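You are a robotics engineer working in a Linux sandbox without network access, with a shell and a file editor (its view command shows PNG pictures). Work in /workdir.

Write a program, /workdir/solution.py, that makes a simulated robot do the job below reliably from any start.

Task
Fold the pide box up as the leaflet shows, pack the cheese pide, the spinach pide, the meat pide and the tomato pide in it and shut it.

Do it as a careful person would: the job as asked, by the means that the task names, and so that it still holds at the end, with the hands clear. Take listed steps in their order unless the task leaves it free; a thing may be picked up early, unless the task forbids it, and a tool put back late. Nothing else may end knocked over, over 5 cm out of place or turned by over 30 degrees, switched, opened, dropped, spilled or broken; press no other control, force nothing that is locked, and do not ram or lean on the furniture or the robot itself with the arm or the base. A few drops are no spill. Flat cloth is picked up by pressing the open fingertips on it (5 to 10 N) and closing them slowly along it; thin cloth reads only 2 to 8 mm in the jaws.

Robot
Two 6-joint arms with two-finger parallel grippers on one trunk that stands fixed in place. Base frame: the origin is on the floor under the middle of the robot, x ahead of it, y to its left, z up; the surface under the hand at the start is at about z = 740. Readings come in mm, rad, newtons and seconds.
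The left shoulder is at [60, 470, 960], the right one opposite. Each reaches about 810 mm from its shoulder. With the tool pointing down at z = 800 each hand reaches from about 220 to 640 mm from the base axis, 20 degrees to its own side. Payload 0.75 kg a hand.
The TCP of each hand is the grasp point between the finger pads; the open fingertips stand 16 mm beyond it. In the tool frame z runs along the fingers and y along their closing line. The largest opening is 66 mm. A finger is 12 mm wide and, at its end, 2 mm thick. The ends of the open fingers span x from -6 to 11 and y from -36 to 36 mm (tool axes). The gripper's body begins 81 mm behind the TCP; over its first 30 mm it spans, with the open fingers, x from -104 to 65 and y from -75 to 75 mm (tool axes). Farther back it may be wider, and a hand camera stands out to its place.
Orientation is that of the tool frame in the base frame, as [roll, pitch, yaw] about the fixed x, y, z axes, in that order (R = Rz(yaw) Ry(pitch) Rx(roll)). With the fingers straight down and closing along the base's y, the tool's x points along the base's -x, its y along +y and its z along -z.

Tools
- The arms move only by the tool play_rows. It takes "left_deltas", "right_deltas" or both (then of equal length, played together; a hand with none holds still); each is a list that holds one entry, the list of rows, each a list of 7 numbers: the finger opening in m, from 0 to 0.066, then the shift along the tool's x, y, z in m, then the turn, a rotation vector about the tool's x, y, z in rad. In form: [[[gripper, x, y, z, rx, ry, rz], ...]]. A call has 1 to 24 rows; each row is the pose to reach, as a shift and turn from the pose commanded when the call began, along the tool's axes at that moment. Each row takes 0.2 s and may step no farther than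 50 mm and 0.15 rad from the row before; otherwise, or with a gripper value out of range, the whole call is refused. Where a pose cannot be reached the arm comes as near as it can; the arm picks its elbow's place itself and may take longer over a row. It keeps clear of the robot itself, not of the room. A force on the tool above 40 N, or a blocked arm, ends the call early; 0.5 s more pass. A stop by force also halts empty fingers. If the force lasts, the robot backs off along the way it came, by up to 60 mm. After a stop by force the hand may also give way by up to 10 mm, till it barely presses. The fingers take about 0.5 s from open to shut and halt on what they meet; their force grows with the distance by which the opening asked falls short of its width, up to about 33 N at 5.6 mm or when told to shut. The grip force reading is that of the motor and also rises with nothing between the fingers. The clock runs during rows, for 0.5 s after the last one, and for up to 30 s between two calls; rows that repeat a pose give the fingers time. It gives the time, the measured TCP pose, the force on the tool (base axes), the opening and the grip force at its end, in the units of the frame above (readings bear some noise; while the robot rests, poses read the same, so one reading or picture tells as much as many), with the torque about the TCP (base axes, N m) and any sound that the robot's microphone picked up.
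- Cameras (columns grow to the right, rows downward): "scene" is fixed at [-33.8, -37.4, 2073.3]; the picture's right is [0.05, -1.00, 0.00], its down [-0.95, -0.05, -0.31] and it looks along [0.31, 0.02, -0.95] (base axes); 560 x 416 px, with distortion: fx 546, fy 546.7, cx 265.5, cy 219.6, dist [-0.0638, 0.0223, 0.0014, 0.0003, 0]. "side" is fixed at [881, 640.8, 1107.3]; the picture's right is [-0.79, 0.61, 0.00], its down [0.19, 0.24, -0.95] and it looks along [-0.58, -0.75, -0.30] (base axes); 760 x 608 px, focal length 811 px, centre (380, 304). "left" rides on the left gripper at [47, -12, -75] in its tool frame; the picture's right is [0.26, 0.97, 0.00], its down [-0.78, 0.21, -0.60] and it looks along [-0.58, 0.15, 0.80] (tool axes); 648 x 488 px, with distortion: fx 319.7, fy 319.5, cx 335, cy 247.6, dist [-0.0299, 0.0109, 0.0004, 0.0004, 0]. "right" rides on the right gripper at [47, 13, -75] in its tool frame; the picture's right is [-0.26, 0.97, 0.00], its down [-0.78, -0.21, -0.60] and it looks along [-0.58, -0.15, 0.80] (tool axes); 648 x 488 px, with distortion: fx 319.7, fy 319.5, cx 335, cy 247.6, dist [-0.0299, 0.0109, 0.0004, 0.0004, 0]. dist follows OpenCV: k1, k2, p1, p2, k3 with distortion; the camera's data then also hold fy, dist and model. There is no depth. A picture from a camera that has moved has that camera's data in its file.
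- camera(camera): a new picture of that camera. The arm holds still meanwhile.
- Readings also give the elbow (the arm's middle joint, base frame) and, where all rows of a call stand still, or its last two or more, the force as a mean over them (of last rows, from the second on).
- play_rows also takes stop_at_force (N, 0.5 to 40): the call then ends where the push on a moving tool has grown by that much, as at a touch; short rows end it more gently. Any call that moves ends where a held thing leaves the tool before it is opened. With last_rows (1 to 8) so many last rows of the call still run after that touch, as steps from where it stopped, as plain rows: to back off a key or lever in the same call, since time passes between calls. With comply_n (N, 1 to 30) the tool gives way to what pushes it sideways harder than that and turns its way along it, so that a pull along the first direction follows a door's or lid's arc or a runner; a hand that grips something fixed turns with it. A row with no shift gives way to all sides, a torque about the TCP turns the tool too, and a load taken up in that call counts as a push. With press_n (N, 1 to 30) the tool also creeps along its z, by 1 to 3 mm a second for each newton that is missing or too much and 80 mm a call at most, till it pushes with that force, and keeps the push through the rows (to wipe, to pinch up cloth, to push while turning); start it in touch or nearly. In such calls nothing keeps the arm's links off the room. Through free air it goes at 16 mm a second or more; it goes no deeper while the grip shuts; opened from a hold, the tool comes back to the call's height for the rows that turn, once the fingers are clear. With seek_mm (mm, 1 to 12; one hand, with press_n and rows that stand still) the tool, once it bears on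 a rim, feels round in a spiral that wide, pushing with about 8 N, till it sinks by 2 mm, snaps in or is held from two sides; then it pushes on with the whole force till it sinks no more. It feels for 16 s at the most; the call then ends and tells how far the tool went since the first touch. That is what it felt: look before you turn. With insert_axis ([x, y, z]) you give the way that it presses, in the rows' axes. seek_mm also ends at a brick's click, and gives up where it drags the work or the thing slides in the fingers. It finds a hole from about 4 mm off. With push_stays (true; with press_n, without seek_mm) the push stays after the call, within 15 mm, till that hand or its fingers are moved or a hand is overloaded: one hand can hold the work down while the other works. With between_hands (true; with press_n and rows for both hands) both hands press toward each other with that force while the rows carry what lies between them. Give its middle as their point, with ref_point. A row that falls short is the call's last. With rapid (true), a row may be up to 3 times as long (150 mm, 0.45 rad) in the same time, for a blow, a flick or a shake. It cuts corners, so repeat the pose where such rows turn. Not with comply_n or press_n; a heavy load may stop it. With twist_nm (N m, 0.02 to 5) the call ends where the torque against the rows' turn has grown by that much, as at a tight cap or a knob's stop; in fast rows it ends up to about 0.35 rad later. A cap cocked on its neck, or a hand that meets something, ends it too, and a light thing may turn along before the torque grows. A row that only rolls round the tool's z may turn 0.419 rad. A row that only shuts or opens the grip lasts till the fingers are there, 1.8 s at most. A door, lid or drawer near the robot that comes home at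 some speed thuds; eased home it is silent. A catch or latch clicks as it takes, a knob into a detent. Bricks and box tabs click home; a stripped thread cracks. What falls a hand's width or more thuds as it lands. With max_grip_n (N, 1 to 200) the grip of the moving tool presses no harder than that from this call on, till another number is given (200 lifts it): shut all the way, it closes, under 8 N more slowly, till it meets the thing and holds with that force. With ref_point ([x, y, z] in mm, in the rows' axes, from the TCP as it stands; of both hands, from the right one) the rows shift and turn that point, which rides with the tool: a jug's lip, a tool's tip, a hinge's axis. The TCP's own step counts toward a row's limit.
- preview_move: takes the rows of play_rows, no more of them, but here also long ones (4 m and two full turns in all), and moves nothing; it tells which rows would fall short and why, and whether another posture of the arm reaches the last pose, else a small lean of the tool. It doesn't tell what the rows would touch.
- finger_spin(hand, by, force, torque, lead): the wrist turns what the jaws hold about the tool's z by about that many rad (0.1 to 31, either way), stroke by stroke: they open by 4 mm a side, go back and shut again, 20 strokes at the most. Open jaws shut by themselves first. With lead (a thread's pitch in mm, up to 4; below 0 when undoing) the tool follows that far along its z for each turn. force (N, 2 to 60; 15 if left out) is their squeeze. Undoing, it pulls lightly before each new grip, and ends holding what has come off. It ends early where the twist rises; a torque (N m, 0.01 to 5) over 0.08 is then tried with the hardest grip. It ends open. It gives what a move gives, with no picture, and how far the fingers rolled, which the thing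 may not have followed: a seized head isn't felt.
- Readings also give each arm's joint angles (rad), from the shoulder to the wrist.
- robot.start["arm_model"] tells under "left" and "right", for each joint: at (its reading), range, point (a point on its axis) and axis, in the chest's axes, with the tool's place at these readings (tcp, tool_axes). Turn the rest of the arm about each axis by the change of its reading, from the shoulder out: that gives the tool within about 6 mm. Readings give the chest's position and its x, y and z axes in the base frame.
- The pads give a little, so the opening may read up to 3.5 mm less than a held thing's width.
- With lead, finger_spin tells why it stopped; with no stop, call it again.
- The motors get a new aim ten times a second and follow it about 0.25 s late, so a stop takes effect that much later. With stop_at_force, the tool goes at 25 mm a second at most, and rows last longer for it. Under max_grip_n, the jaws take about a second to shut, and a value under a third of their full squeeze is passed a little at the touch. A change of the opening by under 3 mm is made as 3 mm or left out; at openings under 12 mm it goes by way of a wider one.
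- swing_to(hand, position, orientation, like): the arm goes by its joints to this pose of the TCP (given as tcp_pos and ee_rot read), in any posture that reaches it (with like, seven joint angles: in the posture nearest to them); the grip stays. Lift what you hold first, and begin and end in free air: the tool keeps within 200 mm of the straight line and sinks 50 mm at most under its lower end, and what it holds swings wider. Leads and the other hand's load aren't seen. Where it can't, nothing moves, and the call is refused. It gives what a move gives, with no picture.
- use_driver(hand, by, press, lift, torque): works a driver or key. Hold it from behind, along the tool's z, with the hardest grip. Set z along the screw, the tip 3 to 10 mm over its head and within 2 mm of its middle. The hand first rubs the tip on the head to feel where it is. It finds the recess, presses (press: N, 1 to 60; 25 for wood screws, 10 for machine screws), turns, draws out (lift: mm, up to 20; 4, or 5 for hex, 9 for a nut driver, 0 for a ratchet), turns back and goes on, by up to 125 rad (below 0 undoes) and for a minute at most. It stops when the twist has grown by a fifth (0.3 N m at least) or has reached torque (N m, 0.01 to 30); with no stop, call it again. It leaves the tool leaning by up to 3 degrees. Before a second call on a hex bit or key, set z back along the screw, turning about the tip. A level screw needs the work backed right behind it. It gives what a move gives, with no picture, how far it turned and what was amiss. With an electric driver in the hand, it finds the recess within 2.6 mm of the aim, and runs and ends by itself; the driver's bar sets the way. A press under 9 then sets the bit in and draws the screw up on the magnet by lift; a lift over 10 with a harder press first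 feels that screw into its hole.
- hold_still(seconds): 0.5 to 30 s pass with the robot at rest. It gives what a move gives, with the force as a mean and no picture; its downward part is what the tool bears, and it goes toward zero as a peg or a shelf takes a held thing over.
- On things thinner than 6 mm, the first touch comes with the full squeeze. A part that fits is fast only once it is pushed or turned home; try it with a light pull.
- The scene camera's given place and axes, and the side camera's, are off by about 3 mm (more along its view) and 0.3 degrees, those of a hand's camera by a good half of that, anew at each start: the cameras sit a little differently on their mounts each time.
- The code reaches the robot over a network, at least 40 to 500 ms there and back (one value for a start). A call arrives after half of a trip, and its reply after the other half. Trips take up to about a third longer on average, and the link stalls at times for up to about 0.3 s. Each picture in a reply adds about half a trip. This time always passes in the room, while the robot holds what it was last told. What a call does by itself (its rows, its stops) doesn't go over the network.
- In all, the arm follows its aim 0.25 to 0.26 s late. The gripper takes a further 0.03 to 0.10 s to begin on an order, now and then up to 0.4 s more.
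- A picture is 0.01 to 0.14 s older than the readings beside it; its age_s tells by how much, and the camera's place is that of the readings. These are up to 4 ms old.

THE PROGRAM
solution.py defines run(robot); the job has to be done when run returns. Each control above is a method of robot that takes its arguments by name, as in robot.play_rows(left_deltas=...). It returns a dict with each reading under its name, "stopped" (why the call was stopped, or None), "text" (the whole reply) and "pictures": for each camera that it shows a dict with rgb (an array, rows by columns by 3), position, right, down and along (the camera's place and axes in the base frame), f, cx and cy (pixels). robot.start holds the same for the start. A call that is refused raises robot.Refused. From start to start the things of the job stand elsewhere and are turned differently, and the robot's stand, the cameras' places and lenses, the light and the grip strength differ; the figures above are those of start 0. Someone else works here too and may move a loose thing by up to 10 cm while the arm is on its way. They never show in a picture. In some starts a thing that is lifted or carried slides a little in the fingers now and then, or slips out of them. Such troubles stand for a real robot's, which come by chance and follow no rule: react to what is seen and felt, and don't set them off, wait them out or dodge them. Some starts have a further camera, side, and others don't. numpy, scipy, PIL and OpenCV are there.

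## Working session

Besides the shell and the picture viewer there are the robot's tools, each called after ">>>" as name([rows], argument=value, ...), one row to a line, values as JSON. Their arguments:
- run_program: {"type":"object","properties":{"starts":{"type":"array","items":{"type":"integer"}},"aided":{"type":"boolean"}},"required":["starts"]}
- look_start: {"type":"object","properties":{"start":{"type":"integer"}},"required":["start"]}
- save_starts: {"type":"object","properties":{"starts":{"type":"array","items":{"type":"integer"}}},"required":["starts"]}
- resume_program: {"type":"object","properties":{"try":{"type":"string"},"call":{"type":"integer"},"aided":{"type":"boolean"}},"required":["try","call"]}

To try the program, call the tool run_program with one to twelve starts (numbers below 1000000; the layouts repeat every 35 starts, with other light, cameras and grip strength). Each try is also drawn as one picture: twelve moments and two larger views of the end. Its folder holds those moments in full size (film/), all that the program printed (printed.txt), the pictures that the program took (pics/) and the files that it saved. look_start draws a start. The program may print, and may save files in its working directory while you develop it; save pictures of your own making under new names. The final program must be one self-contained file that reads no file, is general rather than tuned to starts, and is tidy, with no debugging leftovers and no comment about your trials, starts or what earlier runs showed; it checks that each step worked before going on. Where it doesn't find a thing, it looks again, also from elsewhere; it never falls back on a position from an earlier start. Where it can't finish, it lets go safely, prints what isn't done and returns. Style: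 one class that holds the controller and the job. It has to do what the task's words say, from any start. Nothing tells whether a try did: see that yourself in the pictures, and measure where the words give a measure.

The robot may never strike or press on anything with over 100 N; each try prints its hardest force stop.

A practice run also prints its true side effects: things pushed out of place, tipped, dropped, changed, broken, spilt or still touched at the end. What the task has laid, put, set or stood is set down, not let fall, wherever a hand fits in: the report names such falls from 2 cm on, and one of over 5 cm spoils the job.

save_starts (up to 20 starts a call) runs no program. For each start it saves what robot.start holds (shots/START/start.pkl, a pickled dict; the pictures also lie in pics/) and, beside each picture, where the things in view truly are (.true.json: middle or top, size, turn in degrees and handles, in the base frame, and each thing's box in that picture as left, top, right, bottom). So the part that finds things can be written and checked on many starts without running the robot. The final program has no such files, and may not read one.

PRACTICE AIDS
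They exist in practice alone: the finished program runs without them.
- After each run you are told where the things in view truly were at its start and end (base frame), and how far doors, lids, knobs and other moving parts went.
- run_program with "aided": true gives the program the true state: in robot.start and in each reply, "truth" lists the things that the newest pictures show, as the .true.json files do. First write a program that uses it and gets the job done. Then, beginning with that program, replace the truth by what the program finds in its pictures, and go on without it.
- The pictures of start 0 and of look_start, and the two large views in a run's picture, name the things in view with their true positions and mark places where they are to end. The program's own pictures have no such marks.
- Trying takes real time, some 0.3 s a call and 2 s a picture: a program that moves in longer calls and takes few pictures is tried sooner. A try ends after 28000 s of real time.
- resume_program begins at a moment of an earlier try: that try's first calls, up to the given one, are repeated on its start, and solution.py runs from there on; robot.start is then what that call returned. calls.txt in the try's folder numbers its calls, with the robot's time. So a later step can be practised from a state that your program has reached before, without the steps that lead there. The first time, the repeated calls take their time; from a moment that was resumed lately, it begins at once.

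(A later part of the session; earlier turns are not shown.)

>>> run_program(starts=[25,4], aided=true)

```text
start 25: the program ran to its end; ended at 176 s after 98 calls; force stops 0; side effects: none; picture: runs/033_start25/film.png
truly, at the start (base frame, mm): pide box middle [354.0, -22.0, 741.0], turned 13.0 degrees; cheese pide middle [562.0, -204.0, 763.0], turned 90.0 degrees; pide box inside top [353.0, -21.0, 743.0], turned 13.0 degrees; spinach pide middle [569.0, -50.0, 762.0], turned 85.0 degrees; meat pide middle [576.0, 103.0, 762.0], turned 89.0 degrees; tomato pide middle [584.0, 257.0, 763.0], turned 84.0 degrees; pide box wall top middle [385.0, -157.0, 741.0], turned to -0.0 degrees (shut 90.0, open 0.0); pide box inner wall middle [392.0, -183.0, 741.0], turned to -0.0 degrees (shut 90.0, open 0.0); pide box front wall middle [379.0, -130.0, 741.0], turned to -0.0 degrees (shut 90.0, open 0.0); pide box left front ear middle [248.0, -163.0, 741.0], turned to -0.0 degrees (shut 90.0, open 0.0); pide box right front ear middle [511.0, -101.0, 741.0], turned to -0.0 degrees (shut 90.0, open 0.0); pide box left side middle [222.0, -53.0, 741.0], turned to 0.0 degrees (shut 90.0, open 0.0); pide box back wall middle [328.0, 86.0, 741.0], turned to -0.0 degrees (shut 90.0, open 0.0); pide box right side middle [486.0, 9.0, 741.0], turned to 0.0 degrees (shut 90.0, open 0.0); pide box lid middle [304.0, 188.0, 741.0], turned to 0.0 degrees (shut 90.0, open 0.0); pide box right back ear middle [460.0, 116.0, 741.0], turned to 0.0 degrees (shut 90.0, open 0.0)
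truly, at the end (base frame, mm): pide box middle [353.0, -89.0, 741.0], turned 4.0 degrees; cheese pide middle [572.0, -203.0, 763.0], turned 90.0 degrees; pide box inside top [353.0, -87.0, 743.0], turned 4.0 degrees; spinach pide middle [581.0, -49.0, 762.0], turned 84.0 degrees; meat pide middle [590.0, 105.0, 762.0], turned 89.0 degrees; tomato pide middle [599.0, 258.0, 763.0], turned 84.0 degrees; pide box left front ear middle [255.0, -179.0, 779.0], turned to 88.2 degrees (shut 90.0, open 0.0); pide box front wall middle [360.0, -199.0, 742.0], turned to 0.6 degrees (shut 90.0, open 0.0); pide box right side middle [480.0, -81.0, 760.0], turned to 51.0 degrees (shut 90.0, open 0.0); pide box wall top middle [362.0, -227.0, 742.0], turned to -0.0 degrees (shut 90.0, open 0.0); pide box left side middle [227.0, -97.0, 760.0], turned to 51.2 degrees (shut 90.0, open 0.0); pide box inner wall middle [363.0, -254.0, 742.0], turned to -0.0 degrees (shut 90.0, open 0.0); pide box right front ear middle [462.0, -168.0, 779.0], turned to 85.7 degrees (shut 90.0, open 0.0); pide box back wall middle [346.0, 22.0, 741.0], turned to 0.0 degrees (shut 90.0, open 0.0); pide box right back ear middle [473.0, 29.0, 760.0], turned to 0.1 degrees (shut 90.0, open 0.0); pide box left back ear middle [220.0, 13.0, 760.0], turned to 0.2 degrees (shut 90.0, open 0.0)
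truly, parts that move: pide box wall top turns from 90 (shut) to 0 (open) degrees: -0 at the start, -0 to -0 on the way, -0 at the end; pide box inner wall turns from 90 (shut) to 0 (open) degrees: -0 at the start, -0 to -0 on the way, -0 at the end; pide box front wall turns from 90 (shut) to 0 (open) degrees: -0 at the start, -0 to 0.9 on the way, 0.6 at the end; pide box left front ear turns from 90 (shut) to 0 (open) degrees: -0 at the start, -0.9 to 163.2 on the way, 88.2 at the end; pide box right front ear turns from 90 (shut) to 0 (open) degrees: -0 at the start, -10.3 to 163.1 on the way, 85.7 at the end; pide box left side turns from 90 (shut) to 0 (open) degrees: 0 at the start, 0 to 99.5 on the way, 51.2 at the end; pide box back wall turns from 90 (shut) to 0 (open) degrees: -0 at the start, -1.2 to -0 on the way, 0 at the end; pide box right side turns from 90 (shut) to 0 (open) degrees: 0 at the start, -0.1 to 101.7 on the way, 51 at the end

start 4: the program ran to its end; ended at 155 s after 95 calls; force stops 1, the hardest at 45 N; side effects: pide box left front ear is still touched; picture: runs/033_start4/film.png
truly, at the start (base frame, mm): pide box middle [262.0, -35.0, 741.0], turned -2.0 degrees; cheese pide middle [522.0, 203.0, 763.0], turned -88.0 degrees; pide box inside top [262.0, -33.0, 743.0], turned -2.0 degrees; spinach pide middle [518.0, 49.0, 762.0], turned -93.0 degrees; meat pide middle [515.0, -105.0, 762.0], turned -89.0 degrees; tomato pide middle [511.0, -259.0, 763.0], turned -94.0 degrees; pide box right front ear middle [394.0, -151.0, 741.0], turned to -0.0 degrees (shut 90.0, open 0.0); pide box right lid wing middle [393.0, 181.0, 741.0], turned to 0.0 degrees (shut 90.0, open 0.0); pide box lid middle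 [267.0, 182.0, 741.0], turned to 0.0 degrees (shut 90.0, open 0.0); pide box back wall middle [265.0, 76.0, 741.0], turned to -0.0 degrees (shut 90.0, open 0.0); pide box right back ear middle [400.0, 72.0, 741.0], turned to 0.0 degrees (shut 90.0, open 0.0); pide box inner wall middle [257.0, -200.0, 741.0], turned to -0.0 degrees (shut 90.0, open 0.0); pide box wall top middle [258.0, -173.0, 741.0], turned to -0.0 degrees (shut 90.0, open 0.0); pide box front wall middle [259.0, -145.0, 741.0], turned to -0.0 degrees (shut 90.0, open 0.0); pide box right side middle [397.0, -38.0, 741.0], turned to 0.0 degrees (shut 90.0, open 0.0); pide box lid flap middle [270.0, 283.0, 741.0], turned to 0.0 degrees (shut 90.0, open 0.0)
truly, at the end (base frame, mm): pide box middle [369.0, -57.0, 742.0], turned 9.0 degrees; cheese pide middle [551.0, 205.0, 763.0], turned -89.0 degrees; pide box inside top [368.0, -55.0, 743.0], turned 9.0 degrees; spinach pide middle [547.0, 51.0, 762.0], turned -94.0 degrees; meat pide middle [543.0, -103.0, 762.0], turned -90.0 degrees; tomato pide middle [538.0, -257.0, 763.0], turned -95.0 degrees; pide box left front ear middle [295.0, -147.0, 771.0], turned to 103.1 degrees (shut 90.0, open 0.0); pide box right side middle [495.0, -36.0, 760.0], turned to 47.7 degrees (shut 90.0, open 0.0); pide box front wall middle [387.0, -166.0, 742.0], turned to 0.2 degrees (shut 90.0, open 0.0); pide box left side middle [255.0, -76.0, 766.0], turned to 80.0 degrees (shut 90.0, open 0.0); pide box wall top middle [391.0, -193.0, 742.0], turned to -0.0 degrees (shut 90.0, open 0.0); pide box right front ear middle [489.0, -129.0, 779.0], turned to 74.8 degrees (shut 90.0, open 0.0); pide box inner wall middle [396.0, -220.0, 743.0], turned to -0.0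 degrees (shut 90.0, open 0.0); pide box back wall middle [351.0, 52.0, 741.0], turned to 0.2 degrees (shut 90.0, open 0.0); pide box right back ear middle [477.0, 73.0, 759.0], turned to 0.1 degrees (shut 90.0, open 0.0); pide board middle [546.0, -26.0, 746.0], turned -92.0 degrees
truly, parts that move: pide box right front ear turns from 90 (shut) to 0 (open) degrees: -0 at the start, -12.5 to 143.6 on the way, 74.8 at the end; pide box right lid wing turns from 90 (shut) to 0 (open) degrees: 0 at the start, 0 to 0.1 on the way, 0.1 at the end; pide box lid turns from 90 (shut) to 0 (open) degrees: 0 at the start, -0.5 to 0 on the way, 0 at the end; pide box back wall turns from 90 (shut) to 0 (open) degrees: -0 at the start, -1.1 to 0.4 on the way, 0.2 at the end; pide box right back ear turns from 90 (shut) to 0 (open) degrees: 0 at the start, 0 to 0.1 on the way, 0.1 at the end; pide box inner wall turns from 90 (shut) to 0 (open) degrees: -0 at the start, -0 to -0 on the way, -0 at the end; pide box wall top turns from 90 (shut) to 0 (open) degrees: -0 at the start, -0 to -0 on the way, -0 at the end; pide box front wall turns from 90 (shut) to 0 (open) degrees: -0 at the start, -0 to 1.3 on the way, 0.2 at the end
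```

```bash
cd /workdir; cut -c1-200 runs/033_start25/out.txt | sed 's/  */ /g'
```

```text
[0 0s] see scene ok 199/3 box [358.9 -24.2 13.4] 
[10 19s] lost command right [ 3.1 -1. -0.6 -21. 1.8 27.1]
[12 19s] see left ok 162/10 tip [-26.5 179.5 170.1] moved [ 6.2 -10.5 -6.5] box [358.9 -22.3 13.4] err [ 5.1 -0.1 0.2] 
[12 19s] see right ok 223/9 tip [-84.3 -47. 175.3] moved [ 3.8 -7.2 -0.6] box [355.7 -24.2 13.4] err [ 1.9 -2.1 0.1] 
[12 19s] see left ok 135/11 tip [ 17.1 201.6 109.2] moved [-2.8 1.3 -0.8] box [361.9 -22.4 12.8] err [ 8. -0.2 -0.5] 
[12 19s] see right ok 165/3 tip [-45.9 -80.4 115.9] moved [0.4 0.6 0.2] box [359.1 -23.7 12.6] err [ 5.2 -1.6 -0.7] 
[12 19s] see left ok 92/0 tip [-52.7 187.7 86.1] moved [-0.1 0.1 -0.3] box [360.3 -24.4 12.5] err [ 6.5 -2.2 -0.8] 
[12 19s] see right ok 63/0 tip [-105.5 -43.1 97.7] moved [ 0.8 -0.6 0.3] box [357.6 -24.1 12.1] err [ 3.8 -2. -1.2] 
[12 19s] see left ok 116/12 tip [ 25.9 158. 81.3] moved [-1. -0.2 0.1] box [358.1 -25.8 12.2] err [ 4.3 -3.6 -1.1] 
[12 19s] see right ok 104/0 tip [-15.5 -42.9 83.9] moved [ 0.2 -0.4 0.1] box [358. -26.1 12.2] err [ 4.2 -4. -1. ] 
[12 19s] see left ok 160/10 tip [-27.2 179.3 170. ] moved [ 2. -0.7 0.8] box [356.3 -25.4 12.3] err [ 2.5 -3.3 -1. ] 
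[12 19s] see right ok 223/9 tip [-84.1 -46.8 175.3] moved [-2.7 1.5 -0.5] box [357.5 -25. 12.3] err [ 3.6 -2.8 -1. ] 
[12 19s] see left ok 141/11 tip [ 15.8 201.3 109.2] moved [-2.8 0.8 -0.6] box [360.2 -23. 12. ] err [ 6.3 -0.9 -1.3] 
[12 19s] see right ok 166/3 tip [-45.4 -80.6 115.9] moved [ 0.1 0.1 -0. ] box [359.7 -23.6 12. ] err [ 5.9 -1.4 -1.3] 
[12 19s] see left ok 94/0 tip [-53.4 187. 86.6] moved [0.2 0.2 0.4] box [358.7 -23.3 12.1] err [ 4.9 -1.1 -1.2] 
[12 19s] see right ok 62/0 tip [-105.7 -43.2 97.2] moved [ 0.6 -0.4 0. ] box [357.6 -22.9 11.9] err [ 3.8 -0.7 -1.4] 
[12 19s] see left ok 116/11 tip [ 25. 157.5 81.6] moved [-0.9 -0.3 0.1] box [358.2 -24.7 12. ] err [ 4.4 -2.5 -1.3] 
[12 19s] see right ok 104/0 tip [-15.6 -43.1 83.7] moved [ 0.2 -0.6 0.1] box [357.8 -25.3 12.1] err [ 4. -3.1 -1.2] 
[12 19s] MARK calibrated 12
[14 29s] see left BAD 36/24 tip [ 20.3 104.9 72.5] moved [ 0.8 -0.3 -0.4] box [357.8 -25.3 12.1] err [ 4.3 -3. -1.1] 
[15 29s] see right ok 62/7 tip [ 21.2 -55.2 73.4] moved [-0. -0.1 0.1] box [358. -25.2 12.1] err [ 4.5 -3. -1.1] 
[17 32s] pressing left tip [ 20.2 103.5 3.8] err [ 0.2 -1.4 -0.2] rot [-0.3 -0.1 -0.1] F [0.6 0.6 5.8] gap 0.0
[17 32s] pressing right tip [ 21.4 -55. 2. ] err [ 1.4 0.1 -1.9] rot [-0.1 -0.3 0.4] F [1.9 0.8 1.6] gap 0.0
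[18 36s] dragged left tip [ 20.3 103.7 4.1] err [0.1 0.1 0.2] rot [0.1 0.1 0.1] F [-0.9 7. 8.4] gap 0.0
[18 36s] dragged right tip [ 20.7 -55.9 2.6] err [-0.6 -0.9 -1.2] rot [-0.1 -0.1 0.8] F [2.7 1.9 4.4] gap 0.0
[19 36s] see right ok 32/2 tip [ 8.1 -61.2 2.2] moved [-12.7 -5.4 -0.4] box [317.2 -84.8 5.5] err [-0. -1.9 -1.8] 
[20 36s] see left ok 35/1 tip [13. 96.9 3.9] moved [-2. -1.5 -0.2] box [318.4 -83.3 5.5] err [ 1.2 -0.4 -1.7] 
[20 36s] pressing left tip [13. 96.9 3.9] err [0.1 0.1 0.2] rot [0.1 0.1 0.1] F [-0.6 7.1 8.4] gap 0.0
[20 36s] pressing right tip [ 6.9 -62.7 2.6] err [-0.6 -0.8 -1.2] rot [-0.1 -0.1 0.8] F [2.7 1.8 4.4] gap 0.0
[21 38s] dragged left tip [11.3 96.9 3.9] err [-1.6 0.1 -0. ] rot [-0.2 -0. -0.3] F [-1.4 7.1 10.1] gap 0.0
[21 38s] dragged right tip [ 6.1 -63. 2.8] err [-0.6 -0.3 -1.2] rot [0.1 0.1 0.7] F [4.1 1.2 2.1] gap 0.0
[22 38s] see right ok 33/2 tip [ 1. -63.4 2.6] moved [-5.1 -0.3 0.1] box [310.9 -89.6 4.8] err [ 1.4 -0.6 -1.5] 
[23 38s] see left ok 36/1 tip [12. 96.2 4. ] moved [ 0.5 -0.2 -0.1] box [310.2 -89.3 4.7] err [ 0.8 -0.3 -1.6] 
[23 38s] pressing left tip [11.9 96.2 3.8] err [-1.6 0.1 -0. ] rot [-0.2 -0. -0.3] F [-1.2 7.1 10.1] gap 0.0
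[23 38s] pressing right tip [ 1.8 -63.5 2.9] err [-0.6 -0.3 -1.2] rot [0.1 0.1 0.7] F [4.1 1.1 2.1] gap 0.0
[24 40s] dragged left tip [11. 95.4 3.3] err [-0.8 -0.7 -0.6] rot [-0.2 0.1 -0.2] F [-1.7 0.8 5.4] gap 0.0
[24 40s] dragged right tip [ 0.5 -63.8 2.7] err [-1.2 -0.3 -1.2] rot [ 0.1 -0.2 0.7] F [3.7 1.9 0.1] gap 0.0
[25 40s] see right ok 33/2 tip [ -1.7 -62.4 2.7] moved [-2. 0.8 -0. ] box [308.5 -90.9 4.3] err [-0.5 -1. -1.8] 
[26 40s] see left ok 34/0 tip [12.7 95.7 3.9] moved [-0.4 -0.4 0.2] box [309. -90.7 4.4] err [ 0. -0.8 -1.7] 
[26 40s] pressing left tip [12.2 95.6 3.6] err [-0.8 -0.7 -0.6] rot [-0.2 0.1 -0.2] F [-1.7 0.8 5.4] gap 0.0
[26 40s] pressing right tip [ -2.2 -63.2 2.8] err [-1.2 -0.2 -1.2] rot [ 0.1 -0.2 0.7] F [3.8 1.8 0.1] gap 0.0
[27 42s] dragged left tip [11.8 94.7 3.8] err [-0.4 -0.9 -0.1] rot [-0.2 0. -0.2] F [-2.4 -2.1 3.8] gap 0.0
[27 42s] dragged right tip [ -3.4 -62.8 2.5] err [-1.2 0.5 -1.4] rot [-0.1 -0.2 0.7] F [ 4.1 -1. 2.9] gap 0.0
[28 42s] see right ok 33/3 tip [ -6.5 -61. 2.9] moved [-2.9 0.5 -0. ] box [309.4 -90.4 4.3] err [ 0.1 -0.5 -1.7] 
[29 42s] see left ok 36/0 tip [14.4 95.5 4. ] moved [ 0.2 0.3 -0.1] box [309.1 -90.8 4.3] err [-0.2 -1.2 -1.5] 
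[30 45s] lost command right [ 0.7 1.4 -0. 13.7 -2. -22.4]
[30 45s] MARK shoved far side 30
[33 50s] holds left tip [-51. 9.5 3.6] err [-1. -0.6 -0.2] rot [ 0. -0.1 -0.3] F [1.1 0.2 9. ] gap 0.0
[35 52s] see right ok 72/0 tip [ 129.6 -115.4 74.7] moved [-2.9 2.4 -0. ] box [311.4 -93.1 4.4] err [ 1.6 -3.3 -1.4] 
[37 54s] see right ok 54/0 tip [ 131.9 -118.2 30.4] moved [-0.3 0.1 0.4] box [311.6 -93.1 4.4] err [ 1.8 -3.3 -1.4] 
[38 55s] settle right [-0.7 -0.7 0.1]
[39 57s] on table right tip [ 129. -150.2 0.3] err [-1.7 -0.6 -0.4] rot [-0.1 0.3 -0.5] F [-2.1 -1.9 6.1] gap 61.9
[40 58s] at edge right tip [ 129.8 -142.7 0.4] err [-0.8 -1.6 -0.4] rot [-0.3 0.6 -0.4] F [-7.7 -8.7 5.7] gap 63.0
[41 65s] squeezed right tip [129.1 -81.9 2.1] err [-0.8 -0.7 -1.1] rot [-0.2 0.2 -0.1] F [ 3.5 2.5 16.8] gap 61.2
[42 69s] peak right tip [128.6 -83.5 3.1] err [-1.1 -1.1 -1.3] rot [-0.5 0.5 -0.6] F [-7.3 -5.8 19.7] gap 56.8
[45 73s] see right ok 52/0 tip [ 130.8 -114.8 38.5] moved [-0.2 -0.1 0.1] box [311.4 -93.2 4.8] err [ 1.5 -3.2 -1.1] {'ffe': 15} {'ffe': 13}
[45 73s] MARK prised far side 45
[47 78s] before edge right tip [ 138.6 -143.8 4.2] err [0.7 0.7 1. ] rot [ 0.2 0.1 -0.3] F [-0.3 -0.4 -1.2] gap 44.9
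[48 81s] !! stopped in row 10 (right hand): the held thing left the tool; the commanded pose is now the measured one []
[48 81s] pinched right tip [ 137.2 -110. 36.1] err [0. 0. 0.] rot [0. 0. 0.] F [ 4.1 1.6 -3.3] gap 5.5
[49 85s] wall 85 right tip [ 82.8 -113. 39.5] err [10.8 -1.2 17.1] rot [ 1.1 -1.8 -1.9] F [ 2.8 -4.9 16.9] gap 13.1
[50 85s] peek right [ 261.3 -112. 12.9] {'fs': 21, 'ffe': 54} 
[51 90s] wall 136 right tip [ 105.7 -132.8 28.4] err [ 6.6 1. 14.4] rot [ 0. -1.9 0.1] F [-6.3 -4.2 16.6] gap 11.5
[52 90s] peek right [ 277.5 -112. 16.5] {'fs': 102, 'ffe': -10} 1
[54 97s] ear 162 right tip [ 99.2 -34. 28.8] err [1.4 0.8 8.2] rot [ 0.3 -0.5 1.1] F [-5.2 -3.4 5.8] gap 2.1
[55 97s] peek right [309.5 -99.6 9.3] {'fs': 84, 'ffe': 163} 
[57 103s] lost command left [ -0.7 -40.8 1.2 1.1 -8.6 -5.5]
[58 103s] see left BAD 22/26 tip [-47.1 13.6 98.3] moved [ 3.3 9.1 -1.7] box [309.4 -98.2 8.6] err [-1.5 0.3 -1. ] {'fs': 70, 'ffe': 85} {'fs': 52, 'ffe': 87}
[59 103s] see right ok 43/4 tip [ 65.1 -81.7 87.1] moved [-4.8 3.7 -1.7] box [ 312. -101.1 8.4] err [ 1.1 -2.5 -1.3] {'fs': 54, 'ffe': 86} {'fs': 52, 'ffe': 87}
[59 103s] MARK folded far side 59
[61 106s] see left BAD 32/14 tip [ 20.6 103.6 73.5] moved [ 1. -0.8 -0.6] box [ 311.2 -100.5 8.4] err [ 0.5 -2. -1.3] {'fs': 52, 'ffe': 87} {'fs': 52, 'ffe': 87}
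[62 106s] see right ok 57/8 tip [ 19.6 -55.3 78.6] moved [-0.6 0. 0.2] box [ 312.4 -100.8 8.3] err [ 1.6 -2.3 -1.4] {'fs': 54, 'ffe': 86} {'fs': 52, 'ffe': 87}
[64 110s] pressing left tip [ 19.9 105.2 3.8] err [-0.1 0.2 -0.1] rot [-0.1 -0.2 -0.1] F [0.7 0.3 7. ] gap 0.0
[64 110s] pressing right tip [ 19.9 -56.1 2. ] err [-0.1 -1.1 -1.9] rot [ 0. -0. 0.1] F [-0.9 -1.1 4.7] gap 0.0
[65 112s] dragged left tip [ 19.1 104.8 3.7] err [-0.8 -0.5 -0.2] rot [ 0.1 -0.4 -0.6] F [-5.8 2.5 8.4] gap 0.0
[65 112s] dragged right tip [ 22.6 -58.1 2.5] err [ 2.6 -2. -1.4] rot [-0.1 0. -0.3] F [-3.3 -3.7 5.5] gap 0.0
[66 112s] see right BAD 0/20 tip [ 23.2 -57.5 2.2] moved [0. 0. 0.] box [345. -80. 4.5] err [ 2.8 2.1 -3.7] {'fs': 54, 'ffe': 86} {'fs': 52, 'ffe': 87}
[67 112s] see left BAD 15/14 tip [ 16. 103.8 3.2] moved [-3.5 -1.3 -0.7] box [347.4 -77.9 4. ] err [ 5.1 4.2 -4.1] {'fs': 52, 'ffe': 87} {'fs': 52, 'ffe': 87}
[68 115s] MARK shoved near side 68
[71 120s] holds left tip [49.6 9.6 4. ] err [-0.4 -0.4 0.1] rot [-0. -0.2 -0.5] F [-1.3 0.7 10.3] gap 0.0
[73 122s] see right ok 81/0 tip [-135.7 -109.1 74.4] moved [-4.8 12.4 -0.3] box [345.5 -86.7 7. ] err [ 2.6 -4.2 -1.2] {'fs': 54, 'ffe': 86} {'fs': 52, 'ffe': 87}
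[75 124s] see right ok 63/0 tip [-130.5 -118.5 29.5] moved [-0.1 0.2 -0.1] box [345.8 -86.7 7. ] err [ 2.9 -4. -1.2] {'fs': 54, 'ffe': 86} {'fs': 52, 'ffe': 87}
[76 125s] settle right [-0.9 -1. -1. ]
[77 126s] settle right [-0.4 -0. -0.8]
[78 128s] on table right tip [-130.4 -148.5 1.3] err [ 0.6 1.1 -0.3] rot [ 0.2 -0.1 0.1] F [-0.9 -1.4 4. ] gap 61.9
[79 129s] at edge right tip [-130.5 -142.3 1.3] err [ 0.8 -0.9 -0.5] rot [-0.2 0.3 -0.4] F [ -4. -10.9 5.5] gap 63.5
[80 136s] squeezed right tip [-130.1 -80.5 3.2] err [ 0.2 0.2 -0.8] rot [-0.3 -0.1 -0.4] F [-0.6 0.7 19.1] gap 61.2
[81 139s] peak right tip [-130.3 -81.1 3.5] err [-0.1 0.5 -1.6] rot [-0.2 -0.4 -0.4] F [-4.6 -3.7 14.9] gap 57.0
[84 144s] see right ok 67/0 tip [-127.9 -114. 37.7] moved [ 0.2 -1.4 -0.2] box [346.2 -86.5 6.5] err [ 2.4 -3.8 -1.2] {'nfe': 13, 'fs': 54, 'ffe': 86} {'nfe': 13, 'fs': 52, 'ffe': 87}
[84 144s] MARK prised near side 84
[86 148s] before edge right tip [-138.6 -145.6 4.9] err [1.2 1.6 0.8] rot [ 0.3 -0.3 0. ] F [-1.9 1.3 -1.7] gap 45.1
[87 152s] !! stopped in row 10 (right hand): the held thing left the tool; the commanded pose is now the measured one []
[87 152s] pinched right tip [-139.3 -115.4 37.2] err [0. 0. 0.] rot [0. 0. 0.] F [ 2. 2. -4.2] gap 4.4
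[88 156s] wall 85 right tip [ -62.7 -111.8 31.2] err [6.5 1.8 9.5] rot [ 0.7 -1. 1.5] F [-7.1 -5.2 17.2] gap 18.4
[89 156s] peek right [418.7 -78.3 2. ] {'ns': 17, 'nfe': 40, 'fs': 51, 'ffe': 86} 
[90 160s] wall 136 right tip [ -91.9 -139.4 25.6] err [ 7.6 -3.1 12.7] rot [ 1.1 -0.9 -0.1] F [ 0.7 -10.5 24.3] gap 10.8
[91 160s] peek right [ 393. -105.1 -4.8] {'ns': 100, 'fs': 51} 1
[93 168s] ear 162 right tip [-91.4 -31. 24.8] err [5.4 1.2 5.2] rot [ 0.4 -0.6 -1.4] F [3.9 3.4 2.8] gap 2.1
[94 168s] peek right [354.5 -88.5 3.4] {'ns': 82, 'nfe': 163, 'fs': 51, 'ffe': 86} 
[96 175s] lost command left [ -1.2 -43.5 2.7 -6.2 -7.5 2.7]
[97 175s] see left ok 36/0 tip [ 44.5 15.2 101. ] moved [-6.7 9.5 -1.6] box [352.1 -91.6 2.3] err [-1.2 -2.6 -1.3] {'ns': 66, 'nfe': 85, 'fs': 53, 'ffe': 86} {'ns': 51, 'nfe': 88, 'fs': 51, 'ffe
[98 175s] see right BAD 58/20 tip [-62.5 -82.1 86.3] moved [-3.9 2. 0.9] box [355.8 -92.9 2.3] err [ 2.6 -3.9 -1.3] {'ns': 66, 'nfe': 86, 'fs': 53, 'ffe': 87} {'ns': 51, 'nfe': 88, 'fs': 51, '
[98 175s] MARK folded near side 98
[98 175s] MARK end 98
```

```bash
cd /workdir; cat > dev2/mont.py <<'E'
import sys,glob,cv2,numpy as np
d=sys.argv[1]; ns=sys.argv[2].split(','); cols=int(sys.argv[3]) if len(sys.argv)>3 else 3; w=int(sys.argv[4]) if len(sys.argv)>4 else 520
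ims=[]
for n in ns:
    f=glob.glob(f'{d}/fit_{int(n):03d}_*.jpg') or [x for x in glob.glob(f'{d}/pics/*.png') if int(x.split('/')[-1].split('_')[0])==int(n)]
    for x in f[:1]:
        im=cv2.resize(cv2.imread(x),(w,w*3//4),interpolation=cv2.INTER_AREA)
        if x[:-4].endswith('t'): im=im[::-1,::-1].copy()
        cv2.putText(im,x.split('/')[-1][:-4],(4,16),0,.5,(0,255,255),1); ims.append(im)
while len(ims)%cols: ims.append(ims[0]*0)
cv2.imwrite('/tmp/v.png',np.vstack([np.hstack(ims[i:i+cols]) for i in range(0,len(ims),cols)]))
E
python3 dev2/mont.py runs/033_start25 14,58,61,66,67,98; ls runs/033_start25/pics | head -8
```

```text
000_left.json
000_left.png
000_right.json
000_right.png
000_scene.json
000_scene.png
000_side.json
000_side.png
```

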